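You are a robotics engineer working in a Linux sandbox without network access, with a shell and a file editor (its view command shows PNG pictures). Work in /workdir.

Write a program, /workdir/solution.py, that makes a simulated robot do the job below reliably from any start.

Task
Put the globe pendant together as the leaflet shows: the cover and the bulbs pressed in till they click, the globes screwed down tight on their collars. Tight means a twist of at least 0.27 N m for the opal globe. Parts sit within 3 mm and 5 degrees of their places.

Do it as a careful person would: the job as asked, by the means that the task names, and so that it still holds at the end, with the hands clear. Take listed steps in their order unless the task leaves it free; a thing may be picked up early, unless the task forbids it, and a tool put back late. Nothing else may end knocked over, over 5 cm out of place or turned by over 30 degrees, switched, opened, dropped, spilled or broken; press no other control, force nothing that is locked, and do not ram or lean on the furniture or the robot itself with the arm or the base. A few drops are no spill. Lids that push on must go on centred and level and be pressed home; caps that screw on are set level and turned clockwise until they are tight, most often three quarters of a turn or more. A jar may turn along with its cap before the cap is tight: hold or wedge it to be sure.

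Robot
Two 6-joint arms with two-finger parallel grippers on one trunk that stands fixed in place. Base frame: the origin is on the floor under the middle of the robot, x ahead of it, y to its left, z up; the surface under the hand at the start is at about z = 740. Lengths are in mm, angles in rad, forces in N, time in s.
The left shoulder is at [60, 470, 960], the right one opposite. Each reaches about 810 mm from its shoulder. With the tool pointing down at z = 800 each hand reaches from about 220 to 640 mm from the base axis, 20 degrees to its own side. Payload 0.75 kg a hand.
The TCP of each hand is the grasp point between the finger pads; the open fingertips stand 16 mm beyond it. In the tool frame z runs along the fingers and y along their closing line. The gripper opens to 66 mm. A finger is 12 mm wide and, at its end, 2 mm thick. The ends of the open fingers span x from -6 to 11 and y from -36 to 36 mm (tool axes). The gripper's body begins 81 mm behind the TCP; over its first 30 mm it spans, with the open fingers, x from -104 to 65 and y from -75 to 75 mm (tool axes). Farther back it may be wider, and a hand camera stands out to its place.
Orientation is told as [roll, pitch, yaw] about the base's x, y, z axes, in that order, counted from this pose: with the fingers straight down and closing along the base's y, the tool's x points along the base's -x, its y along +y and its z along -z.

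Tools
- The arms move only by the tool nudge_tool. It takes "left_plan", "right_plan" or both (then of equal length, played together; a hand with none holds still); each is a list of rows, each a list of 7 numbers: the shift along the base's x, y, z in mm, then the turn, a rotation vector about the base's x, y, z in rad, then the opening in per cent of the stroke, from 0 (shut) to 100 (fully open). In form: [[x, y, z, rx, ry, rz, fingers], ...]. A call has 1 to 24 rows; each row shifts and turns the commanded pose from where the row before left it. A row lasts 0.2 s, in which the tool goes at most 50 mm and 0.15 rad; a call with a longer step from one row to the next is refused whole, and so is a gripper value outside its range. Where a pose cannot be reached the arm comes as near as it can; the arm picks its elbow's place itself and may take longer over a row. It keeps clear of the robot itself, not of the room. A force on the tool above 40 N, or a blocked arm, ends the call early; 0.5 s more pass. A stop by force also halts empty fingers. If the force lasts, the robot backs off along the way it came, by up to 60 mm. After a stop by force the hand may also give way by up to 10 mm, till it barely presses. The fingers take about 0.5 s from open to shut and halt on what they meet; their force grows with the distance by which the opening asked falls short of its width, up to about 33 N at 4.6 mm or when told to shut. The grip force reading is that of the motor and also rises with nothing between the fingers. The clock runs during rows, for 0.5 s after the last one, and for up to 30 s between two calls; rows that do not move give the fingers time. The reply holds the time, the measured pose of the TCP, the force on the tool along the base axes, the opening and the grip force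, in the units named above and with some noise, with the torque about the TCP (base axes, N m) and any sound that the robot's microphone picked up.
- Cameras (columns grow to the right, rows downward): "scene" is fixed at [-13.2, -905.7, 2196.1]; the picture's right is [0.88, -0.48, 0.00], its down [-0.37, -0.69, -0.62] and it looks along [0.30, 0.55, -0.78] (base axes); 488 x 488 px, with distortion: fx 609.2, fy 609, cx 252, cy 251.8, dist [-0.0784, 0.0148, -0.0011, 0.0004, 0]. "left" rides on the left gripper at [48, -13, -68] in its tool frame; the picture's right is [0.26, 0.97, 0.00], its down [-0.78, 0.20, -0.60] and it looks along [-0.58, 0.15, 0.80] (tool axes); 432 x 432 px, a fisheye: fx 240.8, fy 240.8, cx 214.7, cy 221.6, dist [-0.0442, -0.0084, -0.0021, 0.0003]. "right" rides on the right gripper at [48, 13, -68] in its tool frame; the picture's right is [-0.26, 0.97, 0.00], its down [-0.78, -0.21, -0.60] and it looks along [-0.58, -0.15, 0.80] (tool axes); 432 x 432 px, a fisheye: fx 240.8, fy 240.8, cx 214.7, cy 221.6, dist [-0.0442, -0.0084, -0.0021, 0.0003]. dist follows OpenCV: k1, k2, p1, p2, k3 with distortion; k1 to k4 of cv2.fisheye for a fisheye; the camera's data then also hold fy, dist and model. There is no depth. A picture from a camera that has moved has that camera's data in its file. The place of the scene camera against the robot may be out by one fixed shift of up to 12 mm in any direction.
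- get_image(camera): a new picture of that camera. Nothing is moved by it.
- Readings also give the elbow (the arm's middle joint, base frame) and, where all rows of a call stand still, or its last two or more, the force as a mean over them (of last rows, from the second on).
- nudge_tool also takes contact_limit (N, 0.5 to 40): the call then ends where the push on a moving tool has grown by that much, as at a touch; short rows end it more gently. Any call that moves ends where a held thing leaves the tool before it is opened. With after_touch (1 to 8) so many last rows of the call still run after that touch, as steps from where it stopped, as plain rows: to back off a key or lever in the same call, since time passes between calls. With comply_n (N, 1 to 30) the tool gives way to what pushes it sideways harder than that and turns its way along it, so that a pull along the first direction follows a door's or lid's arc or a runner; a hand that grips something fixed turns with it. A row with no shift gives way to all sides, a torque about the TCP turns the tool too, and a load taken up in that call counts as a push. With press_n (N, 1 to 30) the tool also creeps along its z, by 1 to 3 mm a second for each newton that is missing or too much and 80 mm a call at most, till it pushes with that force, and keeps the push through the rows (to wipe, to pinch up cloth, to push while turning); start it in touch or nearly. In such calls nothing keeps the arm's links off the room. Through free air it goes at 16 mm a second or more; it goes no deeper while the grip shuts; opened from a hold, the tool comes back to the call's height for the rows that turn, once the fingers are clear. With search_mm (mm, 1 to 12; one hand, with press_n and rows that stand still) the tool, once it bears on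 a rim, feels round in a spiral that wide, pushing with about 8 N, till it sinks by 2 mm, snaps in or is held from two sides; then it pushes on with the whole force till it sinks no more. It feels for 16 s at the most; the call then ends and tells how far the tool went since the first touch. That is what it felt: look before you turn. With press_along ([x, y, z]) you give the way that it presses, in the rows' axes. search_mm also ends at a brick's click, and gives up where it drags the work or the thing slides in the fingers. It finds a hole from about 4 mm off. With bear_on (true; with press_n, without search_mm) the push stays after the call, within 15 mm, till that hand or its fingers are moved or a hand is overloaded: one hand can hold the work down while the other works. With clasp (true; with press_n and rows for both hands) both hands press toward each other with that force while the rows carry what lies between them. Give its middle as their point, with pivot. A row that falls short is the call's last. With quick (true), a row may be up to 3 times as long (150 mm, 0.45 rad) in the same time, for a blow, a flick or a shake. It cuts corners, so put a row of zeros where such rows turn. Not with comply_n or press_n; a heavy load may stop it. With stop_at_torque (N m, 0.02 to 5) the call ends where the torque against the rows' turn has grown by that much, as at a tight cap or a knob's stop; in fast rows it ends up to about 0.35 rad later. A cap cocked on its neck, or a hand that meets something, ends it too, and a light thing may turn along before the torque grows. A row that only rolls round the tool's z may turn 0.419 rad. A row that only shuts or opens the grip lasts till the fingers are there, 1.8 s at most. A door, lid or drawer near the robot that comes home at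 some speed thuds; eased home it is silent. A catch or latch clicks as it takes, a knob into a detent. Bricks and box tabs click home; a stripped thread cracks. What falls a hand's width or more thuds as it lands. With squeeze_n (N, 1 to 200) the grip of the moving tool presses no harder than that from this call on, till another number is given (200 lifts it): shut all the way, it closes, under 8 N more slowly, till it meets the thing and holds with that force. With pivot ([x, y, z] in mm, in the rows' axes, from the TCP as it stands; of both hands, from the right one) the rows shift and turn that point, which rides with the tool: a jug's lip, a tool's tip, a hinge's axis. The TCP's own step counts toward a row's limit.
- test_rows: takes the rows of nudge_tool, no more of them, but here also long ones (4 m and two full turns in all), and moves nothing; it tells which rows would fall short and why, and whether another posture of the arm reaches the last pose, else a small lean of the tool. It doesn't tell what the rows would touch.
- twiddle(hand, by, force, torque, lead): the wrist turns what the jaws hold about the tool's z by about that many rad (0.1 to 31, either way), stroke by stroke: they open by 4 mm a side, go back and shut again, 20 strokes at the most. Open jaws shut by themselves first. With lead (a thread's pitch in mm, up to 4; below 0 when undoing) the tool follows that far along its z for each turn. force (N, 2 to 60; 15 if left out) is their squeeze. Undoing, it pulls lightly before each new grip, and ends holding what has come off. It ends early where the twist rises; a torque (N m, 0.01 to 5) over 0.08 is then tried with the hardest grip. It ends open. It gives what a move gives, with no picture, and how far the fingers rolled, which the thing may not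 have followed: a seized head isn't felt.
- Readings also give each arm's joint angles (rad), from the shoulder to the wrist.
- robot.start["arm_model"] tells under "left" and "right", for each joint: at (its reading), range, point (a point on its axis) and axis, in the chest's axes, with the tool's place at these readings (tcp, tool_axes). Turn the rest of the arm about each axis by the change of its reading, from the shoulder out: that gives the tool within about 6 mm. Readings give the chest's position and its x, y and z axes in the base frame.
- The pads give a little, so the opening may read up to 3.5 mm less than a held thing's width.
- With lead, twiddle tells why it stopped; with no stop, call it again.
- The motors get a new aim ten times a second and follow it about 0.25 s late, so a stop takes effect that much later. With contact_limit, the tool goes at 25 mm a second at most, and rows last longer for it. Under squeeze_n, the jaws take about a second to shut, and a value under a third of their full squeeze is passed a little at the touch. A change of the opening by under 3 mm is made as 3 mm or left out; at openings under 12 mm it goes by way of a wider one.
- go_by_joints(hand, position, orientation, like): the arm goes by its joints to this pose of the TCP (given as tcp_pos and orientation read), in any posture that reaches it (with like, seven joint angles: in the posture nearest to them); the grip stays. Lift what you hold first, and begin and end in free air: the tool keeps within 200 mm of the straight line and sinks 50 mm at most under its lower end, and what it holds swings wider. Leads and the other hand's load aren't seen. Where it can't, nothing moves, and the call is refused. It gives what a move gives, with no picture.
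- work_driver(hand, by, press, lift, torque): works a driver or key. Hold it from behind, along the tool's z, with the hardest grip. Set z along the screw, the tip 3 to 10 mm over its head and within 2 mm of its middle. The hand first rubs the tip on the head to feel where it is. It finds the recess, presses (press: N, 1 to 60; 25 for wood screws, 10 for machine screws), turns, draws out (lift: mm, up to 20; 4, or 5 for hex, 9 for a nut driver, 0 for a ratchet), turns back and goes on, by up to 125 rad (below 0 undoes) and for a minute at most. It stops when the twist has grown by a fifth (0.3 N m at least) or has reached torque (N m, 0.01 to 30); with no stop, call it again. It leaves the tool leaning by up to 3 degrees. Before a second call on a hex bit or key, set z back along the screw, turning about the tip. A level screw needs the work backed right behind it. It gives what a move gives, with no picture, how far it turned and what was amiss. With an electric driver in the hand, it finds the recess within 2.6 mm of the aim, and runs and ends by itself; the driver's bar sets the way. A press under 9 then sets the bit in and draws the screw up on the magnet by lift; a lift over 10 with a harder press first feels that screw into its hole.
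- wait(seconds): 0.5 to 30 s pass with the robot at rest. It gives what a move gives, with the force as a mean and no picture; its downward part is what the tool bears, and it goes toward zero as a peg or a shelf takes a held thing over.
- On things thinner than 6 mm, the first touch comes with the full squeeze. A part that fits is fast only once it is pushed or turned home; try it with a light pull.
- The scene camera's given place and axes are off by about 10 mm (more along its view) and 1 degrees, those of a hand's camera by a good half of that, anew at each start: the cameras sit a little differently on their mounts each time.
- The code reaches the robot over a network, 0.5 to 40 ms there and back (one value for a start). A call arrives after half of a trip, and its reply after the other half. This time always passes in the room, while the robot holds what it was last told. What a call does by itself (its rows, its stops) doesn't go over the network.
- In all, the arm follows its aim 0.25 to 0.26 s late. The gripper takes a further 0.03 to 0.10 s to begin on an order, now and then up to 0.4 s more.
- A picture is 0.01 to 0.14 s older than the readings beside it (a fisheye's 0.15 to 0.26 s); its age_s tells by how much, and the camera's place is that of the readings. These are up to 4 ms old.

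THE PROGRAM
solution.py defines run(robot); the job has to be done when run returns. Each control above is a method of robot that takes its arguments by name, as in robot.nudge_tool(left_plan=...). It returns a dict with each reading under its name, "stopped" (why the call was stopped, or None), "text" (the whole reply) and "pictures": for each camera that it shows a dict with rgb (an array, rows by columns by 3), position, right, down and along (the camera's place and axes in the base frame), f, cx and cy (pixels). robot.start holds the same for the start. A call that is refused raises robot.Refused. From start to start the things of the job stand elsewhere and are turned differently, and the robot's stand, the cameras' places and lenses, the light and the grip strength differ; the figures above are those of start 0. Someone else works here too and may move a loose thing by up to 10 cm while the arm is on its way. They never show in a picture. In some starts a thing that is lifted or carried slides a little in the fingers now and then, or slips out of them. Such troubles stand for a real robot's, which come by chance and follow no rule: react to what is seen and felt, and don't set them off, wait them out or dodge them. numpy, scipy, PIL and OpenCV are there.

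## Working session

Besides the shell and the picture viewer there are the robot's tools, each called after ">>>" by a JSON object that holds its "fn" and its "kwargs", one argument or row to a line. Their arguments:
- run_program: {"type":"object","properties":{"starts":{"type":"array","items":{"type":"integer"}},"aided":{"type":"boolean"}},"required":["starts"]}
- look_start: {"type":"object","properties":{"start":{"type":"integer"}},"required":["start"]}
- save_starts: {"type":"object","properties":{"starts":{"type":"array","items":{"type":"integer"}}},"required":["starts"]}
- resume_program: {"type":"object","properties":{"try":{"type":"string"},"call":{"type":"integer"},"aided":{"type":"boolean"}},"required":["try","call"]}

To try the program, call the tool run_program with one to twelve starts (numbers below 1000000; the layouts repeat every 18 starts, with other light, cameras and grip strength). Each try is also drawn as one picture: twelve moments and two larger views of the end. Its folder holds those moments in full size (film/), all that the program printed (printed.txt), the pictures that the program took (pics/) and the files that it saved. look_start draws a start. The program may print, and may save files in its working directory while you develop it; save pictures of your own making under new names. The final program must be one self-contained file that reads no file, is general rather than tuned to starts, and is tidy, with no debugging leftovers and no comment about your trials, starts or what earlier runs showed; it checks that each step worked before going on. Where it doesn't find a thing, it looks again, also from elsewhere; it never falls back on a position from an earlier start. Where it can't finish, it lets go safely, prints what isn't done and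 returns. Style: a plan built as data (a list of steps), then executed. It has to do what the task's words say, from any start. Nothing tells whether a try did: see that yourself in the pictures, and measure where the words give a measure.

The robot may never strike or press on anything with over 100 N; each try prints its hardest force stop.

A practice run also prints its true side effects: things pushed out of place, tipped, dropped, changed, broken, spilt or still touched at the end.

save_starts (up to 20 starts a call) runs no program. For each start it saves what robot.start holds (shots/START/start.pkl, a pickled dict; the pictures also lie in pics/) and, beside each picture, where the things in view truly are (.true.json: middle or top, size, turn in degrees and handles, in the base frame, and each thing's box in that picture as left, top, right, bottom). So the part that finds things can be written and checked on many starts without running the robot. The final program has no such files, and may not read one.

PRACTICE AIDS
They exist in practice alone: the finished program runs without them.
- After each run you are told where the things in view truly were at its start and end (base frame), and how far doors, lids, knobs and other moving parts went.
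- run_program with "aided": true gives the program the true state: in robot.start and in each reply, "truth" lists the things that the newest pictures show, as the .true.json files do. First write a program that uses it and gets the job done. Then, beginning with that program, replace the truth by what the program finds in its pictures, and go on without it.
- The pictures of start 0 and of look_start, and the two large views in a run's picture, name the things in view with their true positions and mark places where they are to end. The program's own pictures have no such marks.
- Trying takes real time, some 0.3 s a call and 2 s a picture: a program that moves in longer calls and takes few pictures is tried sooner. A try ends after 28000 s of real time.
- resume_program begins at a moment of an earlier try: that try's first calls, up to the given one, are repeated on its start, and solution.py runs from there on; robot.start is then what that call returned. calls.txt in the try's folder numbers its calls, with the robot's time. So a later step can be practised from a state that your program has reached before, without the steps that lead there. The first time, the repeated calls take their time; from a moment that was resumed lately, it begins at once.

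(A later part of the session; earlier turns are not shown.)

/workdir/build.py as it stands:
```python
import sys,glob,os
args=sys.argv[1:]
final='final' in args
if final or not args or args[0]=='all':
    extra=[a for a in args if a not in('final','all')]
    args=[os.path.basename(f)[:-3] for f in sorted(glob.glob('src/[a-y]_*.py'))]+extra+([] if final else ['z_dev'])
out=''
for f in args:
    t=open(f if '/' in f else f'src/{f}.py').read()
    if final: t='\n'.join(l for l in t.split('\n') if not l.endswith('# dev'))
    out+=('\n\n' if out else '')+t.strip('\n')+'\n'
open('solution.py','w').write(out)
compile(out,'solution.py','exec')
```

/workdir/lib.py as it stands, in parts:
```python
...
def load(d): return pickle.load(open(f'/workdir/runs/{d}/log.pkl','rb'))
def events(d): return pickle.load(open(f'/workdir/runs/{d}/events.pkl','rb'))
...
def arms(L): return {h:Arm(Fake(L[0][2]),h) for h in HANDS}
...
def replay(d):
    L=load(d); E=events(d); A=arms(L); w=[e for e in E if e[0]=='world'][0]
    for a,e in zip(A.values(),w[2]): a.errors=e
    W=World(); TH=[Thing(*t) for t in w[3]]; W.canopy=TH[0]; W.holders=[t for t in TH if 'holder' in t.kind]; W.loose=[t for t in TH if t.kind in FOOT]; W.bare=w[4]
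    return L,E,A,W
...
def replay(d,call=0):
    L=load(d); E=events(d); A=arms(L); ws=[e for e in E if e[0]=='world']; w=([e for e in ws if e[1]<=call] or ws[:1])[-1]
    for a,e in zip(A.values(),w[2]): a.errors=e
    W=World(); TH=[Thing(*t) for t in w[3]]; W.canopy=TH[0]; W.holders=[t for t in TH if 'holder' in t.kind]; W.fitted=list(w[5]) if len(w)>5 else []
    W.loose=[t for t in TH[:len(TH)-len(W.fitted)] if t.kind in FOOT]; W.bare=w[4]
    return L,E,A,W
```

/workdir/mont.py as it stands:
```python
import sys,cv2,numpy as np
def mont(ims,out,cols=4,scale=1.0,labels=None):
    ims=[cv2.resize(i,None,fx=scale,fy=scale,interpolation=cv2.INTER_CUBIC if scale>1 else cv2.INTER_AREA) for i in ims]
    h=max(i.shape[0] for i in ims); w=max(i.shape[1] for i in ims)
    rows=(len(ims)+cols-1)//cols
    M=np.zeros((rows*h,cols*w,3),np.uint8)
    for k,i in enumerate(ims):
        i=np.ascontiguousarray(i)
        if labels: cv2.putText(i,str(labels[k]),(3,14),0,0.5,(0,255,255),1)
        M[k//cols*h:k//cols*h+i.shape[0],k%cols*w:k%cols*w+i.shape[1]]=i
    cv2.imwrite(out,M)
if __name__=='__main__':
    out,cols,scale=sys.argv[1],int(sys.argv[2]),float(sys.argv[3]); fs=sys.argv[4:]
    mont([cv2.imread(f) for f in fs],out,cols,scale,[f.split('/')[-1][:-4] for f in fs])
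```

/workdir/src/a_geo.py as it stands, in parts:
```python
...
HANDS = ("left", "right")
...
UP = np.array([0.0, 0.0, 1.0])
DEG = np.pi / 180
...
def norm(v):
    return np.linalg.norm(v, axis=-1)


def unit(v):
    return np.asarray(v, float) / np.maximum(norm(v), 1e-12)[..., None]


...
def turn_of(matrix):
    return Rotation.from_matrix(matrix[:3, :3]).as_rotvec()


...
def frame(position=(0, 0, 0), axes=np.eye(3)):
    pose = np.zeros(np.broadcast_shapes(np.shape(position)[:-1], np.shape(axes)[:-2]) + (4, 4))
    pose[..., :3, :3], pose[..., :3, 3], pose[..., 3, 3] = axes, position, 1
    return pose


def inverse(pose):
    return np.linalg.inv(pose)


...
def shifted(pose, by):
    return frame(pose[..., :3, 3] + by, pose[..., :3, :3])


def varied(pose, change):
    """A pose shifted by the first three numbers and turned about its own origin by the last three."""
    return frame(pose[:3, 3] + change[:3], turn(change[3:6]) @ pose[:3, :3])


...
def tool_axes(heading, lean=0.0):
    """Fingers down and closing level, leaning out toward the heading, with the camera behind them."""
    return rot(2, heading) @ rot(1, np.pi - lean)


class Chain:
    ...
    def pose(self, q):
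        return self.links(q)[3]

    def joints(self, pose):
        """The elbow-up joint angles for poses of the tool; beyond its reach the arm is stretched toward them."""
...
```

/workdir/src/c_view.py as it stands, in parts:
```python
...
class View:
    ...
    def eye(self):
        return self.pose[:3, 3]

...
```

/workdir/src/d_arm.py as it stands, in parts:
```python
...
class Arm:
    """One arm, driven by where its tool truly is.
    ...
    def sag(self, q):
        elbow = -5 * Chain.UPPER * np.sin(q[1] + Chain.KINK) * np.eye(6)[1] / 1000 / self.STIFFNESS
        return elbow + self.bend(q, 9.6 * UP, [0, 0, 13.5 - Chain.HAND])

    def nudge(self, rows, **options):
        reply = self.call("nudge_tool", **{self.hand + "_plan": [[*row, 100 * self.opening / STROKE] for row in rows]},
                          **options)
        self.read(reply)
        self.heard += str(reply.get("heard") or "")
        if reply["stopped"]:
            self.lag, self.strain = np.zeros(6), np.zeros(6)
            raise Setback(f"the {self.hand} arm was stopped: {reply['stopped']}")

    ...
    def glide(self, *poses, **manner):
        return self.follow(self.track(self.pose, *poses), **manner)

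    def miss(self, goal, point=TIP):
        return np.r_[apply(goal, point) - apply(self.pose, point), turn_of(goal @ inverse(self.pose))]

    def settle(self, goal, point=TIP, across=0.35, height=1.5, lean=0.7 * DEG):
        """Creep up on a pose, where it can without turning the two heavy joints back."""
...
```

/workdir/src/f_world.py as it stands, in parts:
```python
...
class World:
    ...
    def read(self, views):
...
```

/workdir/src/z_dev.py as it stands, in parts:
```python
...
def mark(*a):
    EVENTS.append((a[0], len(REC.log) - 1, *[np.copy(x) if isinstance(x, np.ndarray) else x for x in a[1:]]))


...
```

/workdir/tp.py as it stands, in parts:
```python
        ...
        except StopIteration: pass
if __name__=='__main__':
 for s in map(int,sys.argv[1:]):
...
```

```bash
cd /workdir; cat > t.py <<'E'
from lib import *
def trace(run,a,b):
    L,E,A,W=replay(run,a); C={}
    np.set_printoptions(formatter={'float':lambda x:'%5.1f'%x})
    for h in HANDS: C[h]=A[h].chain.pose(A[h].q)
    for i,(n,kw,r,_) in enumerate(L[:b+1]):
        if n!='nudge_tool': continue
        h='left' if 'left_plan' in kw else 'right'; arm=A[h]; q0=arm.q; c0=arm.chain.joints(C[h])
        for row in kw[h+'_plan']: C[h]=varied(C[h],np.array(row[:6]))
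        arm.read(r); c=arm.chain.joints(C[h])
        if i>=a: print(i,h[0],len(kw[h+'_plan']),'dc',(c-c0)*1e3,'dq',(arm.q-q0)*1e3,'lead',(c-arm.q-arm.sag(arm.q))*1e3,'z%.1f'%arm.pose[2,3])
    print(arm.q)
if __name__=='__main__': trace(sys.argv[1],int(sys.argv[2]),int(sys.argv[3]))
E
cp t.py trace.py; python3 t.py 012_start3 142 160;  python3 t.py 012_start3 231 246
```

```text
142 r 2 dc [ -1.5  11.9  -5.9 -10.0 -11.9   0.0] dq [ -1.8  17.1 -18.1  -4.5  -0.7   1.6] lead [  1.2  32.7   0.6 -25.4  -6.4  15.2] z858.7
143 r 1 dc [ -0.1   0.5  -0.2   9.8   9.9  -3.8] dq [  0.0   0.3  -0.7   0.3   3.4  -0.2] lead [  1.1  33.0   1.1 -16.0   0.1  11.5] z858.5
146 r 2 dc [ -0.1   3.9  17.4   2.9 -10.4  -3.0] dq [ -0.6   3.1  14.5   9.2  -7.2  -4.8] lead [  1.6  33.8   4.0 -22.3  -3.1  13.4] z851.5
147 r 2 dc [  0.3  -0.0   0.1 -13.4  -9.7   5.5] dq [ -1.6   0.1   4.0  -2.3 -10.9  -2.9] lead [  3.5  33.7   0.0 -33.5  -1.9  21.8] z850.9
148 r 1 dc [  7.4   0.8 -22.4  -3.7  12.0   5.0] dq [  1.6   1.9 -20.9  -6.9  12.4   4.6] lead [  9.3  32.5  -1.4 -30.3  -2.4  22.2] z856.5
149 r 2 dc [  0.3   5.0  -0.9  12.5   6.0  -0.8] dq [  2.0   0.3   6.2   3.1  -1.7   5.1] lead [  7.6  37.2  -8.6 -20.8   5.3  16.3] z854.1
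150 r 2 dc [ -6.7   4.6  -0.3 -10.8   1.7  -8.7] dq [ -1.5   5.9  -6.3  -2.0   4.6 -13.3] lead [  2.4  36.0  -2.6 -29.6   2.4  20.8] z852.2
151 r 2 dc [ -0.3   0.2  -3.3  11.5   5.7  12.4] dq [ -0.4   5.5  -7.2   1.0  10.8  16.7] lead [  2.4  30.7   1.4 -19.1  -2.7  16.6] z850.5
152 r 1 dc [  0.4  -0.6  -5.9   0.8   4.4 -13.6] dq [  0.1   1.0  -1.8   4.3   1.5  -8.6] lead [  2.7  29.1  -2.7 -22.6   0.2  11.6] z850.4
153 r 1 dc [  0.2  -0.3  -6.7 -12.2   5.4   0.1] dq [  0.1   0.6  -5.7 -11.0   4.8  -0.9] lead [  2.8  28.2  -3.7 -23.8   0.8  12.6] z851.8
154 r 1 dc [  0.0  -0.0  -3.4  17.1   2.5   5.7] dq [ -0.2  -1.1   1.8  17.2  -1.0  -0.6] lead [  3.0  29.2  -8.9 -23.8   4.2  18.9] z851.8
155 r 2 dc [  0.3 -31.0  44.1 -19.9 -42.4   3.9] dq [  0.2  -3.9  17.6 -12.5 -31.8   1.6] lead [  3.1   2.1  17.6 -31.2  -6.3  21.2] z850.4
156 r 2 dc [ -0.0  -1.2  16.1  12.0  -9.5   0.3] dq [ -0.6 -10.4  21.4   0.5 -14.0   5.0] lead [  3.7  11.3  12.2 -19.6  -1.7  16.5] z850.3
157 r 2 dc [  6.2  31.6 -21.7   2.7  21.4 -11.1] dq [  2.2   8.9  -7.3   0.6  17.4  -4.8] lead [  7.8  34.0  -2.2 -17.5   2.2  10.3] z845.8
158 r 2 dc [ -5.5   8.7  14.5  -0.1 -10.6   0.4] dq [ -1.1   3.1   9.5  -0.3 -14.6  -2.3] lead [  3.4  39.6   2.9 -17.3   6.2  12.9] z841.4
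159 r 1 dc [  0.4  -1.7   3.0  -2.4  -5.4  -2.2] dq [  0.0   0.3   0.4  -0.0  -0.7   0.0] lead [  3.8  37.5   5.4 -19.7   1.5  10.7] z841.1
160 r 1 dc [  0.0   0.0   0.0   0.0   0.0   0.0] dq [ -1.0   0.9  -4.3   4.6   8.2  -3.5] lead [  4.8  36.7   9.8 -24.2  -6.7  14.2] z841.5
[  0.7   1.0   0.8  -0.0   1.0   0.1]
233 l 2 dc [ -5.9 -30.6  21.8  20.3 -21.6 -11.1] dq [ -3.7   0.2   4.2  21.2  -9.6 -14.1] lead [ -4.8   4.7 -10.6  14.6  14.2  -9.7] z891.1
234 l 2 dc [  5.6  -0.1  10.5 -18.2  -7.7  16.1] dq [  1.5   0.5  10.0 -13.0  -6.3  12.1] lead [ -0.7   4.0 -10.1   9.5  12.7  -5.7] z887.5
235 l 1 dc [  0.5  -1.1   2.0   9.7  -2.8  -7.4] dq [  2.6  -3.5  11.6  -0.9 -12.0   2.5] lead [ -2.7   6.4 -19.7  20.1  22.0 -15.6] z886.3
236 l 1 dc [ -5.5  -2.1  -0.0   2.0   0.3  -3.4] dq [ -0.3  -1.4   1.8   2.6  -1.8  -7.0] lead [ -8.0   5.6 -21.5  19.5  24.1 -12.0] z886.6
237 l 1 dc [ -1.9  -1.8   0.2  -9.9   0.0  11.4] dq [ -2.9  -1.2   0.6  -4.6   0.3  12.4] lead [ -6.9   5.1 -21.8  14.2  23.9 -13.1] z887.2
238 l 1 dc [  5.7  -0.4  -0.4  12.5  -0.0 -16.7] dq [  1.2  -3.6   1.1   4.3  -2.2 -13.8] lead [ -2.4   8.2 -23.3  22.4  26.1 -16.0] z889.2
239 l 1 dc [  0.0  -0.2   4.9   0.6  -3.7  10.1] dq [  1.9   0.7  -2.2   4.3   4.8   3.2] lead [ -4.3   7.3 -16.2  18.6  17.5  -9.2] z889.2
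240 l 1 dc [ -5.9   0.0   6.5 -13.3  -7.2   2.1] dq [ -4.3  -2.3   3.7  -7.0  -0.5   1.1] lead [ -5.8   9.6 -13.4  12.3  10.8  -8.1] z889.4
241 l 1 dc [  5.3   0.1   6.1  12.1 -10.9  -7.4] dq [  0.6   0.8  13.5   6.9 -21.1  -0.7] lead [ -1.2   9.0 -20.7  17.5  21.0 -14.8] z885.4
242 l 2 dc [  2.0  36.7 -22.1 -10.5  11.2   7.6] dq [  2.5   5.4  -9.2  -8.8   7.8   3.4] lead [ -1.7  40.3 -33.7  15.8  24.4 -10.6] z884.8
243 l 2 dc [ -0.6   6.6  -7.5  10.9  12.4  -8.3] dq [ -1.8   9.5 -16.0  11.9  15.2  -9.9] lead [ -0.5  37.4 -25.2  14.7  21.6  -9.0] z883.6
244 l 2 dc [ -0.0 -22.3  17.9  -6.2  -6.4   6.2] dq [  0.4   2.6   0.2  -2.2   2.3   3.1] lead [ -0.9  12.6  -7.5  10.7  12.9  -5.9] z881.7
245 l 1 dc [ -0.8   3.1 -14.0   4.8   7.6  -4.4] dq [  0.0  -0.9   1.3  -0.0  -0.5   0.0] lead [ -1.8  16.6 -22.7  15.5  21.0 -10.3] z881.8
246 l 3 dc [  0.8 -14.1 -32.1  -5.0  29.9   4.9] dq [ -0.4  -3.1 -37.2   1.8  31.2  -1.5] lead [ -0.6   5.5 -17.6   8.7  19.7  -3.9] z895.3
[ -0.7   0.9   0.8  -0.0   1.1  -0.0]
```

```bash
cd /workdir; cat > t.py <<'E'
from lib import *
np.set_printoptions(formatter={'float':lambda x:'%5.1f'%x})
D={'wait':[], 'grip':[]}
for run in ('012_start2','012_start3','012_start14','012_start17'):
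    L,E,A,W=replay(run); last=None
    for i,(n,kw,r,_) in enumerate(L):
        if n=='nudge_tool':
            h='left' if 'left_plan' in kw else 'right'; arm=A[h]; q0=arm.q; p0=arm.pose; arm.read(r)
            if len(kw[h+'_plan'])==1 and not np.any(kw[h+'_plan'][0][:6]) and p0[2,3]>820 and kw[h+'_plan'][0][6]>0 and w0>60: D['grip'].append(np.r_[(arm.q-q0)*1e3,(arm.pose-p0)[:3,3]])
            w0=arm.width
        elif n=='wait':
            q0=arm.q; p0=arm.pose; arm.read(r); D['wait'].append(np.r_[(arm.q-q0)*1e3,(arm.pose-p0)[:3,3]])
    S=[e for e in E if e[0]=='settle']
    print([(e[2],round(float(e[4][0]),2)) for e in S])
for k,v in D.items(): v=np.array(v); print(k,len(v),np.sqrt((v**2).mean(0)),np.abs(v).max(0))
print(np.array(D['grip'])[:12])
E
python3 t.py
```

```text
[(3, 0.8), (2, 0.6), (2, 1.5), (4, 0.8), (3, 0.6), (2, 1.0), (7, 0.35), (0, 0.8), (7, 0.6), (1, 1.0), (7, 0.35), (1, 1.0), (6, 0.35), (4, 0.8), (1, 0.6), (2, 1.0), (7, 0.35), (2, 1.0), (7, 0.35), (2, 1.0), (3, 0.35), (1, 0.8), (1, 0.6), (7, 1.0), (2, 0.35), (6, 1.0), (7, 0.35), (2, 1.0), (7, 0.35)]
[(4, 0.8), (2, 0.6), (2, 1.0), (7, 0.35), (3, 0.8), (5, 0.6), (2, 1.0), (7, 0.35), (1, 0.8), (7, 0.6), (1, 1.0), (3, 0.35), (1, 0.8), (3, 0.6), (0, 1.0), (7, 0.35), (7, 1.0), (7, 0.35), (1, 0.8), (1, 0.6), (1, 1.0), (5, 0.35), (1, 0.8), (2, 0.6), (1, 1.0), (7, 0.35), (4, 0.8), (7, 0.6), (0, 1.0), (0, 0.35), (1, 1.0), (6, 0.35), (4, 1.0), (5, 0.35)]
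[(1, 0.8), (1, 0.6), (3, 1.0), (7, 0.35), (4, 0.8), (7, 0.6), (5, 1.0), (5, 0.35), (3, 1.0), (2, 0.35), (2, 0.8), (3, 0.6), (1, 1.0), (6, 0.35), (6, 1.0), (7, 0.35), (1, 0.8), (1, 0.6), (1, 1.0), (5, 0.35), (2, 1.0), (7, 0.35), (1, 1.0), (1, 0.35)]
[(1, 0.8), (1, 0.6), (1, 1.0), (3, 0.35), (1, 1.0), (7, 0.35), (7, 0.8), (7, 0.6), (1, 0.8), (4, 0.6), (1, 1.0), (7, 0.35), (6, 0.8), (6, 0.6), (2, 1.0), (2, 0.35), (2, 1.0), (7, 0.35), (2, 0.8), (4, 0.6), (7, 1.0), (3, 0.35), (3, 1.0), (7, 0.35)]
wait 362 [  0.5   1.0   1.7   1.2   1.7   1.5   0.2   0.2   0.3] [  3.2   5.2   8.6   7.8   8.1   7.7   1.0   1.8   2.4]
grip 18 [  1.1   4.1   4.8   3.0   3.6   4.6   0.8   0.7   0.4] [  2.9  14.9  13.3  10.2   7.4  10.0   2.9   2.2   0.8]
[[  1.8  -0.6   0.1  -0.9  -1.3  -0.7  -0.3   0.5   0.2]
 [ -2.9   3.0  -6.8   1.1   5.9  -0.6  -0.7  -0.6   0.4]
 [  0.3  -0.5   1.4  -0.2   2.4  10.0  -0.9  -0.0  -0.2]
 [  0.9  -1.0   1.3  -2.1  -0.6  -0.1  -0.2   0.0   0.2]
 [  0.3   3.1  -2.1  -0.1   1.2  -0.9   0.1   0.1  -0.8]
 [ -0.1   1.1  -1.7  10.2  -7.4  -7.4  -0.1  -2.2   0.7]
 [ -0.5   3.1  -2.9   1.8  -0.1  -6.4   0.4   0.4  -0.8]
 [  0.1   0.2   0.0   0.6   0.1   2.8  -0.1   0.1  -0.1]
 [  0.3  -0.2   0.5  -0.3   0.2   2.3  -0.2   0.0  -0.1]
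 [ -1.8  -1.3   1.6   1.4  -2.3  -6.3   0.3  -0.4   0.1]
 [  0.8   0.5   0.4   5.3  -3.3  -4.7   0.1  -0.3  -0.4]
 [  1.4   2.1  -3.7  -3.0  -0.2   2.4   0.4   1.0   0.1]]
```

```bash
cd /workdir; cat > exp/s4.py <<'E'
def run(robot):
    a=Arm(robot,'right'); l=Arm(robot,'left')
    l.glide(shifted(l.pose,[0,150,0]))
    T=frame([530,-60,950],tool_axes(40*DEG,30*DEG))
    a.glide(shifted(T,20*UP)); a.glide(T)
    for name,rows,opt in (('z1',1,{}),('z4',4,{}),('zc',1,dict(contact_limit=40)),('zq',1,dict(quick=True)),('zy',1,dict(comply_n=30))):
        for i in range(14):
            a.nudge([[0]*6]*rows,**opt); mark(name,a.q,a.pose,REC.log[-1][2]['clock'])
        a.glide(shifted(T,20*UP)); a.glide(T)
    for name,rows,opt in (('plain',[[0,0,-2,0,0,0]]*3,{}),('plain1',[[0,0,-6,0,0,0]],{}),('plain12',[[0,0,-.5,0,0,0]]*12,{}),('cl',[[0,0,-2,0,0,0]]*3,dict(contact_limit=40)),('comply',[[0,0,-2,0,0,0]]*3,dict(comply_n=30)),
                          ('press3',[[0]*6],dict(press_n=3,press_along=[0,0,-1])),('press8',[[0]*6],dict(press_n=8,press_along=[0,0,-1]))):
        for i in range(8):
            a.glide(shifted(T,30*UP)); a.glide(T,speed=60); p=a.pose; q=a.q; c=REC.log[-1][2]['clock']
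            a.nudge(rows,**opt); mark(name,a.q-q,(a.pose-p),REC.log[-1][2]['clock']-c,p-T)
E
python3 build.py all exp/s4.py
```

```text
(no output)
```

>>> {"fn": "run_program", "kwargs": {
  "starts": [3],
  "aided": true
}}

```text
start 3: the program ran to its end; ended at 284 s after 251 calls; force stops 0; side effects: none; picture: runs/013_start3/film.png
truly, at the start (base frame, mm): pendant canopy middle [549.0, 115.0, 803.0], turned 88.0 degrees; brass collar middle [449.0, 250.0, 744.0], turned -177.0 degrees; brass collar middle [282.0, 46.0, 744.0], turned 130.0 degrees; brass collar middle [386.0, 112.0, 744.0], turned 154.0 degrees; brass collar middle [434.0, 26.0, 744.0], turned 30.0 degrees; terminal cover middle [341.0, -82.0, 750.0], turned 64.0 degrees; capsule bulb middle [628.0, -104.0, 761.0], turned -35.0 degrees; opal globe middle [417.0, 423.0, 786.0], turned 38.0 degrees; capsule bulb middle [430.0, -303.0, 761.0], turned -117.0 degrees; opal globe middle [488.0, 538.0, 772.0], turned 91.0 degrees; capsule bulb middle [365.0, 45.0, 761.0], turned 36.0 degrees; opal globe middle [340.0, 239.0, 772.0], turned 63.0 degrees; capsule bulb middle [468.0, -345.0, 761.0], turned 88.0 degrees; opal globe middle [616.0, 522.0, 772.0], turned -24.0 degrees; bulb holder middle [384.0, -241.0, 750.0], turned -81.0 degrees; globe holder middle [495.0, 410.0, 752.0], turned -90.0 degrees
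truly, at the end (base frame, mm): pendant canopy middle [549.0, 115.0, 803.0], turned 88.0 degrees; brass collar middle [449.0, 250.0, 744.0], turned -177.0 degrees; brass collar middle [282.0, 46.0, 744.0], turned 130.0 degrees; brass collar middle [386.0, 112.0, 744.0], turned 154.0 degrees; brass collar middle [434.0, 26.0, 744.0], turned 30.0 degrees; terminal cover middle [341.0, -82.0, 750.0], turned 64.0 degrees; capsule bulb middle [628.0, -104.0, 761.0], turned -35.0 degrees; opal globe middle [417.0, 423.0, 786.0], turned 38.0 degrees; capsule bulb middle [430.0, -303.0, 761.0], turned -117.0 degrees; opal globe middle [488.0, 538.0, 772.0], turned 91.0 degrees; capsule bulb middle [365.0, 45.0, 761.0], turned 36.0 degrees; opal globe middle [340.0, 239.0, 772.0], turned 63.0 degrees; capsule bulb middle [468.0, -345.0, 761.0], turned 88.0 degrees; opal globe middle [616.0, 522.0, 772.0], turned -24.0 degrees; bulb holder middle [384.0, -241.0, 750.0], turned -81.0 degrees; globe holder middle [495.0, 410.0, 752.0], turned -90.0 degrees
real 232 s, cpu 1 s, 251 calls, 0 pics (0 s)
```

```bash
cd /workdir; cat > t.py <<'E'
from lib import *
np.set_printoptions(formatter={'float':lambda x:'%5.1f'%x})
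E=events('013_start3')
for k in dict.fromkeys(e[0] for e in E):
    S=[e for e in E if e[0]==k]; q=np.array([e[2] for e in S])*1e3; p=np.array([e[3][:3,3] for e in S]); t=np.array([e[4] for e in S])
    if k[0]=='z': print(k,'q sd',q.std(0),'p sd',p.std(0),'dt',np.diff(t).mean().round(2))
    else: print(k,'q',q.mean(0),'sd',q.std(0),'p',p.mean(0),'sd',p.std(0),t.mean().round(2),'arrive',np.mean([e[5][:3,3] for e in S],0),np.std([e[5][:3,3] for e in S],0))
    if k in('z1','zy'): print(np.c_[q-q[0],p-p[0]])
E
python3 t.py
```

```text
z1 q sd [  0.2   0.8   1.8   0.3   1.3   0.7] p sd [  0.1   0.1   0.9] dt 0.7
[[  0.0   0.0   0.0   0.0   0.0   0.0   0.0   0.0   0.0]
 [  0.0   0.2   0.7  -0.0  -0.9   0.0   0.0   0.0  -0.3]
 [ -0.0  -0.3   2.2  -0.0  -1.9   0.0  -0.1  -0.1  -0.5]
 [ -0.0  -0.8   3.7  -0.0  -2.9   0.0  -0.2  -0.2  -0.7]
 [ -0.0   0.7   1.1   0.1   0.2  -0.1  -0.2  -0.2  -0.9]
 [ -0.3   1.6   1.2   0.2  -0.8  -0.4   0.0  -0.2  -1.4]
 [ -0.4   1.5   2.1   0.3  -1.6  -0.5  -0.0  -0.3  -1.6]
 [ -0.4   1.6   2.5   0.3  -2.2  -0.5   0.0  -0.3  -1.8]
 [ -0.1   0.7   4.4   0.0  -3.2   0.0  -0.3  -0.3  -1.9]
 [ -0.1   1.5   3.4   0.1  -1.9  -0.0  -0.3  -0.3  -2.1]
 [  0.1   1.7   3.8  -0.7  -2.4   1.5  -0.3  -0.3  -2.3]
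 [ -0.0   1.4   4.5  -0.6  -2.9   1.3  -0.3  -0.4  -2.4]
 [ -0.2   1.3   5.5  -0.5  -3.7   1.2  -0.3  -0.5  -2.6]
 [ -0.2   1.4   5.9  -0.5  -4.3   1.2  -0.3  -0.5  -2.8]]
z4 q sd [  0.5   1.6   1.0   0.6   1.0   1.1] p sd [  0.2   0.1   0.8] dt 1.3
zc q sd [  0.3   1.0   1.1   1.0   1.0   0.8] p sd [  0.2   0.1   0.9] dt 0.7
zq q sd [  0.9   0.5   1.8   1.8   1.0   1.9] p sd [  0.1   0.4   0.8] dt 0.7
zy q sd [  0.1   0.6   2.0   0.3   1.5   0.5] p sd [  0.2   0.1   0.7] dt 0.7
[[  0.0   0.0   0.0   0.0   0.0   0.0   0.0   0.0   0.0]
 [  0.1   1.1  -2.0   0.0   2.9   0.0  -0.1   0.0  -0.2]
 [ -0.2  -0.3   1.5   0.8  -0.3  -1.6  -0.2  -0.2  -0.4]
 [ -0.1  -0.5   2.5   0.7  -1.1  -1.4  -0.3  -0.2  -0.6]
 [ -0.3  -0.6   3.5   0.8  -1.9  -1.5  -0.3  -0.3  -0.8]
 [ -0.3  -1.1   5.0   0.8  -2.9  -1.5  -0.4  -0.4  -1.0]
 [ -0.3   0.3   2.2   0.9   0.5  -1.7  -0.4  -0.4  -1.1]
 [ -0.3   0.4   2.7   0.9  -0.1  -1.6  -0.4  -0.4  -1.3]
 [ -0.2   0.1   3.4   0.8  -0.6  -1.5  -0.5  -0.4  -1.4]
 [ -0.1   0.9   3.1   0.8  -1.0  -1.4  -0.4  -0.3  -1.7]
 [ -0.0   0.7   3.9   0.7  -1.6  -1.3  -0.5  -0.3  -1.8]
 [ -0.2   0.4   4.6   0.8  -2.1  -1.4  -0.5  -0.4  -1.9]
 [ -0.2   0.5   4.8   0.8  -2.4  -1.4  -0.5  -0.4  -2.0]
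 [ -0.0   0.3   5.8   0.7  -3.2  -1.2  -0.6  -0.4  -2.2]]
plain q [ -0.2   2.9  11.6   0.5 -16.3  -0.2] sd [  0.4   2.4   4.2   1.4   3.1   1.2] p [  0.2   0.2  -4.8] sd [  0.3   0.3   1.6] 1.1 arrive [ -0.2   0.1   4.2] [  1.2   0.7   2.2]
plain1 q [ -0.5   1.6  15.7   0.3 -18.7  -0.7] sd [  0.6   2.1   3.8   0.5   2.3   1.0] p [  0.0  -0.3  -5.4] sd [  0.5   0.4   0.8] 0.7 arrive [ -0.1  -0.3   4.6] [  0.9   1.2   1.4]
plain12 q [  0.4   3.3  15.3  -1.1 -17.7   1.4] sd [  1.0   1.8   4.5   1.3   3.1   2.5] p [ -0.3  -0.1  -6.4] sd [  0.6   0.4   1.0] 2.9 arrive [  0.2  -0.1   5.1] [  0.7   0.6   2.0]
cl q [ -0.1   2.7  14.4   0.3 -17.8  -0.3] sd [  0.4   1.8   2.0   1.2   0.9   1.4] p [ -0.0  -0.0  -5.6] sd [  0.4   0.3   0.7] 1.1 arrive [ -0.0  -0.1   4.9] [  1.2   1.0   0.9]
comply q [  0.0   3.2  15.1  -0.4 -17.6   0.9] sd [  0.5   1.6   2.2   0.6   2.5   1.4] p [ -0.2  -0.2  -6.2] sd [  0.3   0.2   0.8] 1.1 arrive [ -0.6   0.4   4.8] [  0.9   1.1   1.1]
press3 q [  0.1   0.7   5.6  -0.4  -6.6   0.6] sd [  0.7   1.0   4.1   1.3   3.7   1.9] p [ -0.0  -0.1  -2.0] sd [  0.3   0.4   0.8] 0.71 arrive [ -0.0  -0.1   4.6] [  0.5   0.6   2.2]
press8 q [ -0.0   1.7   8.0  -0.5 -10.1   0.4] sd [  0.4   1.4   2.1   1.0   1.0   0.9] p [  0.0  -0.0  -3.2] sd [  0.3   0.2   0.4] 0.69 arrive [  0.4  -0.2   5.3] [  0.6   1.1   0.8]
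```

```bash
cd /workdir; cat > exp/s4.py <<'E'
def run(robot):
    a=Arm(robot,'right'); l=Arm(robot,'left')
    l.glide(shifted(l.pose,[0,150,0]))
    T=frame([530,-60,950],tool_axes(40*DEG,30*DEG))
    a.glide(shifted(T,20*UP)); a.glide(T); a.read(robot.wait(seconds=20))
    def go(name,row):
        q=a.q; a.nudge([list(row)]); mark(name,a.q-q)
    for i in range(8): a.opening=40+20*(i%2); go('grip',[0]*6)
    for i in range(8): go('tiny',[0,0,.02*(-1)**i,0,0,0])
    for j in (5,3,4,0):
        for d in [4]*5+[-4]*5+[12,-12]*3:
            dq=np.eye(6)[j]*d/1000*(.5 if j==0 else 1); A,B=a.chain.pose(a.q),a.chain.pose(a.q+dq)
            go('j%d'%j,[*(B-A)[:3,3],*turn_of(B@inverse(A))])
E
python3 build.py all exp/s4.py
```

```text
(no output)
```

>>> {"fn": "run_program", "kwargs": {
  "starts": [3],
  "aided": true
}}

```text
start 3: the program ran to its end; ended at 86 s after 84 calls; force stops 0; side effects: none; picture: runs/014_start3/film.png
truly, at the start (base frame, mm): pendant canopy middle [549.0, 115.0, 803.0], turned 88.0 degrees; brass collar middle [449.0, 250.0, 744.0], turned -177.0 degrees; brass collar middle [282.0, 46.0, 744.0], turned 130.0 degrees; brass collar middle [386.0, 112.0, 744.0], turned 154.0 degrees; brass collar middle [434.0, 26.0, 744.0], turned 30.0 degrees; terminal cover middle [341.0, -82.0, 750.0], turned 64.0 degrees; capsule bulb middle [628.0, -104.0, 761.0], turned -35.0 degrees; opal globe middle [417.0, 423.0, 786.0], turned 38.0 degrees; capsule bulb middle [430.0, -303.0, 761.0], turned -117.0 degrees; opal globe middle [488.0, 538.0, 772.0], turned 91.0 degrees; capsule bulb middle [365.0, 45.0, 761.0], turned 36.0 degrees; opal globe middle [340.0, 239.0, 772.0], turned 63.0 degrees; capsule bulb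 middle [468.0, -345.0, 761.0], turned 88.0 degrees; opal globe middle [616.0, 522.0, 772.0], turned -24.0 degrees; bulb holder middle [384.0, -241.0, 750.0], turned -81.0 degrees; globe holder middle [495.0, 410.0, 752.0], turned -90.0 degrees
truly, at the end (base frame, mm): pendant canopy middle [549.0, 115.0, 803.0], turned 88.0 degrees; brass collar middle [449.0, 250.0, 744.0], turned -177.0 degrees; brass collar middle [282.0, 46.0, 744.0], turned 130.0 degrees; brass collar middle [386.0, 112.0, 744.0], turned 154.0 degrees; brass collar middle [434.0, 26.0, 744.0], turned 30.0 degrees; terminal cover middle [341.0, -82.0, 750.0], turned 64.0 degrees; capsule bulb middle [628.0, -104.0, 761.0], turned -35.0 degrees; opal globe middle [417.0, 423.0, 786.0], turned 38.0 degrees; capsule bulb middle [430.0, -303.0, 761.0], turned -117.0 degrees; opal globe middle [488.0, 538.0, 772.0], turned 91.0 degrees; capsule bulb middle [365.0, 45.0, 761.0], turned 36.0 degrees; opal globe middle [340.0, 239.0, 772.0], turned 63.0 degrees; capsule bulb middle [468.0, -345.0, 761.0], turned 88.0 degrees; opal globe middle [616.0, 522.0, 772.0], turned -24.0 degrees; bulb holder middle [384.0, -241.0, 750.0], turned -81.0 degrees; globe holder middle [495.0, 410.0, 752.0], turned -90.0 degrees
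real 71 s, cpu 0 s, 84 calls, 0 pics (0 s)
```

```bash
cd /workdir; cat > t.py <<'E'
from lib import *
np.set_printoptions(formatter={'float':lambda x:'%3.0f'%x})
E=events('014_start3')
for k in dict.fromkeys(e[0] for e in E):
    S=[e for e in E if e[0]==k]; q=np.array([e[2] for e in S])*1e3
    print(k); print(q.T)
E
python3 t.py
```

```text
grip
[[  1  -0   0   0  -1   0  -1   1]
 [  1   0   0   0  -0   0   0   0]
 [ -2  -1  -0  -1   0  -0  -0  -1]
 [ -0  -1   0   1  -1   1   0  -0]
 [  5   1   0   0  -0   0   0   1]
 [  2  -1   1   1  -3   1  -1   2]]
tiny
[[  0   0   0  -0   0   0   0   0]
 [  0  -0   0   0   0   0  -0   0]
 [  0  -0   0  -1  -1   0   1   0]
 [  0   0   0   0  -0   0  -0   0]
 [  0   0   0   0   1   0  -0   0]
 [  0  -0   0  -0   0   0   0   0]]
j5
[[ -0   0  -0   0  -0  -0   1  -0  -0  -0   0  -0  -0  -0  -0   0]
 [ -1   0  -0   0   1  -0   0  -0   1  -0  -0   1  -0   0   0   0]
 [ 11   0   1   0  -3   0   0   1  -1   1  -1  -3  -5  -1   1   0]
 [  0  -0   1   0   2   0  -5   0   1   0   2  -0   0   1   1   0]
 [-10  -0  -1   0   3  -0  -2  -0  -1  -1  10   2   4  -2  -5  -2]
 [ -0   0   7   0   4  -0   3  -0 -10  -0   1  -9   8  -5   5 -10]]
j3
[[ -0   1  -0  -0   0   0  -0   0   0  -0  -0   0  -0   0   1  -0]
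 [ -0   0  -1   1   0   0  -0   0   1  -1  -0  -0  -0   2  -1  -0]
 [  1  -0   2   2   0   0   1  -0  -2   3   0   1   1  -5  -1   1]
 [  0  -0  14  -1   0   0   0  -5  -1  -1   2  -1  -0  -5   1   1]
 [ -1  -0  -2   1   0  -0  -0   7   4  -3  -7  -2  -1  13  -0  -2]
 [ -0   3  -4   1   0  -0  -0  -1   1  -1   2  -1   8   1   0 -11]]
j4
[[ -1  -0  -0   1  -1  -0   0   0  -0   0   0  -0  -0   1   0  -1]
 [  0  -0   0  -1  -0   1  -1   1   0   1  -0   1  -2   1   0   0]
 [ -0  -0   1   6  -0  -1   2  -1  -1  -1   0  -2   4  -2   1  -0]
 [  2  -7   1   1   3   0  -2  -1  -1  -0   3  -5   3   2  -4   4]
 [ -3   3   1  -2   4   2   3   1  -0   1  -0 -13   6  -6   4  -2]
 [ -1   7  -1   0  -4  -0   2  -1  -1   0  -1   5  -2   1   0  -1]]
j0
[[ -0   0   2   2   1   1   0  -0  -4  -2   1   0  -0   1  -0  -0]
 [ -1   0   0   1   0  -1  -0   0  -1   0  -0   0   0   0  -0  -0]
 [  2   0   0  -3  -1   0  -0  -1   3  -2   0  -0  -1  -0   0   0]
 [  1   0   0  -2   0  -1  -1   0   2   1  -2   0   2  -3   0   1]
 [ -5   0  -1   5   0  -1   0   1  -2   1   0   0   1  -1  -0  -0]
 [  0   0   4   1  -3  -0  -0  -0   0  -3   7  -4   3  -2   3  -5]]
```

```bash
cd /workdir; cat > t.py <<'E'
from lib import *
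np.set_printoptions(formatter={'float':lambda x:'%6.1f'%x})
L=load('014_start3'); A=arms(L); a=A['right']; C=a.pose
for i,(n,kw,r,_) in enumerate(L):
    if 'right_plan' in kw:
        for row in kw['right_plan']: C=varied(C,np.array(row[:6]))
        if 19<i<70:
            e=Rotation.from_matrix(C[:3,:3]@tool_axes(0).T).as_euler('xyz')*1e3
            print(i,C[:3,3],e,'|',np.array(r['right_tcp_pos']),np.array(r['right_orientation'])*1e3)
E
python3 t.py
```

```text
20 [ 531.4  -61.6  944.6] [ -16.0 -525.3  694.3] | [ 530.2  -60.4  944.0] [   5.0 -515.0  691.0]
21 [ 531.4  -61.6  944.6] [ -13.8 -525.3  689.7] | [ 529.8  -60.9  941.3] [   5.0 -515.0  691.0]
22 [ 531.4  -61.6  944.6] [ -11.5 -525.3  685.1] | [ 529.8  -60.9  941.2] [   5.0 -515.0  691.0]
23 [ 531.4  -61.6  944.6] [  -9.2 -525.2  680.5] | [ 529.8  -61.0  941.1] [  10.0 -515.0  682.0]
24 [ 531.4  -61.6  944.6] [  -6.9 -525.2  675.8] | [ 529.8  -61.0  941.1] [  10.0 -515.0  682.0]
25 [ 531.4  -61.6  944.6] [  -4.7 -525.1  671.2] | [ 529.8  -61.0  941.0] [  14.0 -513.0  676.0]
26 [ 531.4  -61.6  944.6] [  -6.9 -525.2  675.8] | [ 529.8  -61.1  941.0] [  14.0 -513.0  676.0]
27 [ 531.4  -61.6  944.6] [  -9.2 -525.2  680.5] | [ 530.3  -61.2  941.1] [  10.0 -515.0  677.0]
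28 [ 531.4  -61.6  944.6] [ -11.5 -525.3  685.1] | [ 530.3  -61.3  941.0] [  10.0 -515.0  677.0]
29 [ 531.4  -61.6  944.6] [ -13.7 -525.3  689.7] | [ 530.7  -61.0  941.3] [   5.0 -517.0  688.0]
30 [ 531.4  -61.6  944.6] [ -16.0 -525.3  694.3] | [ 530.6  -61.1  941.1] [   5.0 -517.0  688.0]
31 [ 531.4  -61.6  944.6] [  -9.2 -525.2  680.5] | [ 529.2  -61.9  940.7] [   7.0 -508.0  686.0]
32 [ 531.4  -61.6  944.6] [ -15.9 -525.3  694.3] | [ 529.5  -61.8  940.9] [   2.0 -508.0  696.0]
33 [ 531.4  -61.6  944.6] [  -9.2 -525.2  680.5] | [ 529.8  -61.6  942.5] [   7.0 -509.0  686.0]
34 [ 531.4  -61.6  944.6] [ -15.9 -525.3  694.3] | [ 530.1  -61.3  942.7] [   5.0 -511.0  691.0]
35 [ 531.4  -61.6  944.6] [  -9.1 -525.2  680.5] | [ 530.7  -61.0  942.7] [   9.0 -515.0  684.0]
36 [ 531.4  -61.6  944.6] [ -16.0 -525.3  694.3] | [ 530.9  -60.7  942.8] [   4.0 -517.0  695.0]
37 [ 531.0  -61.1  944.6] [ -11.4 -525.2  691.4] | [ 530.9  -60.8  942.7] [   4.0 -517.0  695.0]
38 [ 530.6  -60.7  944.6] [  -6.8 -525.1  688.5] | [ 530.7  -60.5  942.6] [   5.0 -517.0  693.0]
39 [ 530.2  -60.2  944.6] [  -2.3 -525.0  685.6] | [ 529.4  -59.0  942.7] [  18.0 -518.0  688.0]
40 [ 529.7  -59.7  944.6] [   2.3 -524.8  682.7] | [ 529.2  -59.5  941.5] [  17.0 -515.0  688.0]
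41 [ 529.3  -59.3  944.6] [   6.8 -524.7  679.8] | [ 529.2  -59.5  941.5] [  17.0 -515.0  688.0]
42 [ 529.7  -59.7  944.6] [   2.3 -524.8  682.7] | [ 529.2  -59.5  941.4] [  17.0 -515.0  688.0]
43 [ 530.2  -60.2  944.6] [  -2.3 -525.0  685.6] | [ 529.2  -59.6  941.3] [  17.0 -515.0  688.0]
44 [ 530.6  -60.7  944.6] [  -6.8 -525.1  688.5] | [ 528.6  -60.8  940.6] [  11.0 -508.0  693.0]
45 [ 531.0  -61.1  944.6] [ -11.4 -525.2  691.5] | [ 528.5  -60.9  940.7] [  10.0 -506.0  693.0]
46 [ 531.4  -61.6  944.6] [ -16.0 -525.3  694.4] | [ 528.8  -61.2  940.8] [   8.0 -508.0  695.0]
47 [ 530.2  -60.2  944.6] [  -2.3 -525.0  685.6] | [ 529.5  -60.2  941.5] [  12.0 -515.0  691.0]
48 [ 531.4  -61.6  944.7] [ -16.0 -525.3  694.4] | [ 529.8  -60.1  941.6] [  10.0 -517.0  693.0]
49 [ 530.2  -60.2  944.7] [  -2.3 -525.0  685.6] | [ 529.9  -60.3  941.5] [  14.0 -517.0  684.0]
50 [ 531.4  -61.6  944.7] [ -16.0 -525.3  694.4] | [ 529.5  -61.6  940.7] [   9.0 -507.0  686.0]
51 [ 530.2  -60.2  944.7] [  -2.3 -525.0  685.6] | [ 529.4  -61.0  941.5] [  10.0 -509.0  686.0]
52 [ 531.4  -61.6  944.7] [ -16.0 -525.3  694.4] | [ 529.4  -60.9  941.5] [   5.0 -510.0  698.0]
53 [ 530.9  -62.0  944.3] [ -16.1 -521.3  694.4] | [ 529.9  -60.6  941.7] [   6.0 -513.0  698.0]
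54 [ 530.3  -62.5  943.9] [ -16.2 -517.3  694.4] | [ 530.3  -61.9  941.5] [   2.0 -510.0  695.0]
55 [ 529.8  -63.0  943.5] [ -16.3 -513.3  694.5] | [ 529.9  -62.0  941.0] [   3.0 -508.0  695.0]
56 [ 529.3  -63.4  943.1] [ -16.4 -509.3  694.5] | [ 528.7  -62.1  939.4] [   4.0 -505.0  695.0]
57 [ 528.8  -63.9  942.8] [ -16.5 -505.3  694.5] | [ 528.2  -62.6  939.1] [   5.0 -501.0  697.0]
58 [ 529.3  -63.4  943.1] [ -16.4 -509.3  694.5] | [ 528.2  -62.6  939.0] [   5.0 -500.0  697.0]
59 [ 529.8  -63.0  943.5] [ -16.3 -513.3  694.4] | [ 527.6  -63.4  938.6] [   4.0 -496.0  696.0]
60 [ 530.4  -62.5  943.9] [ -16.2 -517.3  694.4] | [ 527.8  -63.4  938.7] [   2.0 -496.0  698.0]
61 [ 530.9  -62.0  944.3] [ -16.1 -521.3  694.4] | [ 528.2  -63.5  939.0] [   0.0 -497.0  700.0]
62 [ 531.4  -61.6  944.7] [ -16.0 -525.3  694.4] | [ 528.3  -63.4  939.1] [   0.0 -497.0  700.0]
63 [ 529.8  -63.0  943.5] [ -16.3 -513.3  694.4] | [ 528.0  -63.1  939.1] [   2.0 -497.0  700.0]
64 [ 531.4  -61.6  944.7] [ -16.0 -525.3  694.3] | [ 530.5  -62.0  940.7] [   0.0 -511.0  697.0]
65 [ 529.8  -63.0  943.5] [ -16.3 -513.3  694.4] | [ 528.9  -63.0  939.8] [   2.0 -503.0  697.0]
66 [ 531.4  -61.6  944.7] [ -16.0 -525.3  694.3] | [ 529.4  -61.5  940.2] [   5.0 -509.0  695.0]
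67 [ 529.8  -63.0  943.6] [ -16.3 -513.3  694.4] | [ 529.1  -62.6  939.3] [   0.0 -504.0  698.0]
68 [ 531.4  -61.6  944.7] [ -16.0 -525.3  694.4] | [ 529.2  -62.1  939.4] [   4.0 -506.0  696.0]
69 [ 530.6  -60.7  944.7] [ -16.0 -525.3  696.4] | [ 529.5  -61.8  939.6] [   5.0 -510.0  695.0]
```

```bash
cd /workdir; cat > exp/s4.py <<'E'
def run(robot):
    a=Arm(robot,'right'); l=Arm(robot,'left')
    l.glide(shifted(l.pose,[0,250,0]))
    for rep in range(2):
      for x,y,h,ln in ((530,-60,40,30),(560,-200,10,15),(540,60,60,45),(400,-300,-20,20),(600,-100,0,50)):
        T=frame([x,y,930],tool_axes(h*DEG,ln*DEG))
        for s in range(4):
            a.glide(shifted(T,70*UP)); a.glide(shifted(T,16*UP),speed=80); n=len(REC.log)
            if s==0:
                a.settle(shifted(T,10*UP),across=1,height=2); a.glide(shifted(T,4*UP),speed=50); a.settle(shifted(T,2*UP),across=.4)
            else:
                side=unit(np.cross(UP,T[:3,3]-a.chain.shoulder)); last=0
                for k in range(14):
                    m=a.miss(T)[:3]
                    if norm(m[:2])<.5 and m[2]>-3.5: break
                    row=np.r_[m[:2]*(1 if s!=3 else .7),np.clip(m[2]+2,-3.5,0)]
                    if s>=2:
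                        t=m@side
                        if abs(t)>.4 and np.sign(t)!=a.lag[0]:
                            row+=side*(np.sign(t)-a.lag[0])*.8*.0025*norm((T[:3,3]-200*T[:3,2]-a.chain.shoulder)[:2]); a.lag[0]=np.sign(t)
                    a.nudge([[*row,0,0,0]])
            m=a.miss(T); n=len(REC.log)-n
            a.nudge([[0,0,-2.5,0,0,0]]*2)
            mark('s%d'%s,n,m,a.miss(T))
E
python3 build.py all exp/s4.py
```

```text
(no output)
```

>>> {"fn": "run_program", "kwargs": {
  "starts": [3,2],
  "aided": true
}}

```text
start 3: the program ran to its end; ended at 407 s after 433 calls; force stops 0; side effects: none; picture: runs/015_start3/film.png
truly, at the start (base frame, mm): pendant canopy middle [549.0, 115.0, 803.0], turned 88.0 degrees; brass collar middle [449.0, 250.0, 744.0], turned -177.0 degrees; brass collar middle [282.0, 46.0, 744.0], turned 130.0 degrees; brass collar middle [386.0, 112.0, 744.0], turned 154.0 degrees; brass collar middle [434.0, 26.0, 744.0], turned 30.0 degrees; terminal cover middle [341.0, -82.0, 750.0], turned 64.0 degrees; capsule bulb middle [628.0, -104.0, 761.0], turned -35.0 degrees; opal globe middle [417.0, 423.0, 786.0], turned 38.0 degrees; capsule bulb middle [430.0, -303.0, 761.0], turned -117.0 degrees; opal globe middle [488.0, 538.0, 772.0], turned 91.0 degrees; capsule bulb middle [365.0, 45.0, 761.0], turned 36.0 degrees; opal globe middle [340.0, 239.0, 772.0], turned 63.0 degrees; capsule bulb middle [468.0, -345.0, 761.0], turned 88.0 degrees; opal globe middle [616.0, 522.0, 772.0], turned -24.0 degrees; bulb holder middle [384.0, -241.0, 750.0], turned -81.0 degrees; globe holder middle [495.0, 410.0, 752.0], turned -90.0 degrees
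truly, at the end (base frame, mm): pendant canopy middle [549.0, 115.0, 803.0], turned 88.0 degrees; brass collar middle [449.0, 250.0, 744.0], turned -177.0 degrees; brass collar middle [282.0, 46.0, 744.0], turned 130.0 degrees; brass collar middle [386.0, 112.0, 744.0], turned 154.0 degrees; brass collar middle [434.0, 26.0, 744.0], turned 30.0 degrees; terminal cover middle [341.0, -82.0, 750.0], turned 64.0 degrees; capsule bulb middle [628.0, -104.0, 761.0], turned -35.0 degrees; opal globe middle [417.0, 423.0, 786.0], turned 38.0 degrees; capsule bulb middle [430.0, -303.0, 761.0], turned -117.0 degrees; opal globe middle [488.0, 538.0, 772.0], turned 91.0 degrees; capsule bulb middle [365.0, 45.0, 761.0], turned 36.0 degrees; opal globe middle [340.0, 239.0, 772.0], turned 63.0 degrees; capsule bulb middle [468.0, -345.0, 761.0], turned 88.0 degrees; opal globe middle [616.0, 522.0, 772.0], turned -24.0 degrees; bulb holder middle [384.0, -241.0, 750.0], turned -81.0 degrees; globe holder middle [495.0, 410.0, 752.0], turned -90.0 degrees
real 366 s, cpu 1 s, 433 calls, 0 pics (0 s)

start 2: the program ran to its end; ended at 431 s after 453 calls; force stops 0; side effects: none; picture: runs/015_start2/film.png
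truly, at the start (base frame, mm): pendant canopy middle [562.0, 60.0, 803.0], turned -103.0 degrees; brass collar middle [377.0, -81.0, 744.0], turned 108.0 degrees; brass collar middle [343.0, 192.0, 744.0], turned -68.0 degrees; brass collar middle [331.0, 117.0, 744.0], turned -58.0 degrees; brass collar middle [348.0, 314.0, 744.0], turned -101.0 degrees; terminal cover middle [254.0, -151.0, 750.0], turned 40.0 degrees; capsule bulb middle [409.0, -389.0, 761.0], turned 45.0 degrees; opal globe middle [408.0, 93.0, 772.0], turned -38.0 degrees; capsule bulb middle [570.0, -330.0, 761.0], turned -33.0 degrees; opal globe middle [580.0, 427.0, 786.0], turned -123.0 degrees; capsule bulb middle [413.0, -14.0, 761.0], turned 19.0 degrees; opal globe middle [492.0, 329.0, 772.0], turned -105.0 degrees; capsule bulb middle [419.0, -193.0, 761.0], turned 98.0 degrees; opal globe middle [482.0, 483.0, 772.0], turned 21.0 degrees; bulb holder middle [490.0, -270.0, 750.0], turned -90.0 degrees
truly, at the end (base frame, mm): pendant canopy middle [562.0, 60.0, 803.0], turned -103.0 degrees; brass collar middle [377.0, -81.0, 744.0], turned 108.0 degrees; brass collar middle [343.0, 192.0, 744.0], turned -68.0 degrees; brass collar middle [331.0, 117.0, 744.0], turned -58.0 degrees; brass collar middle [348.0, 314.0, 744.0], turned -101.0 degrees; terminal cover middle [254.0, -151.0, 750.0], turned 40.0 degrees; capsule bulb middle [409.0, -389.0, 761.0], turned 45.0 degrees; opal globe middle [408.0, 93.0, 772.0], turned -38.0 degrees; capsule bulb middle [570.0, -330.0, 761.0], turned -33.0 degrees; capsule bulb middle [413.0, -14.0, 761.0], turned 19.0 degrees; opal globe middle [492.0, 329.0, 772.0], turned -105.0 degrees; capsule bulb middle [419.0, -193.0, 761.0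], turned 98.0 degrees; opal globe middle [482.0, 483.0, 772.0], turned 21.0 degrees; leaflet middle [814.0, -36.0, 873.0], turned -91.0 degrees; bulb holder middle [490.0, -270.0, 750.0], turned -90.0 degrees; globe holder middle [588.0, 411.0, 752.0], turned -65.0 degrees
real 394 s, cpu 1 s, 453 calls, 0 pics (0 s)
```

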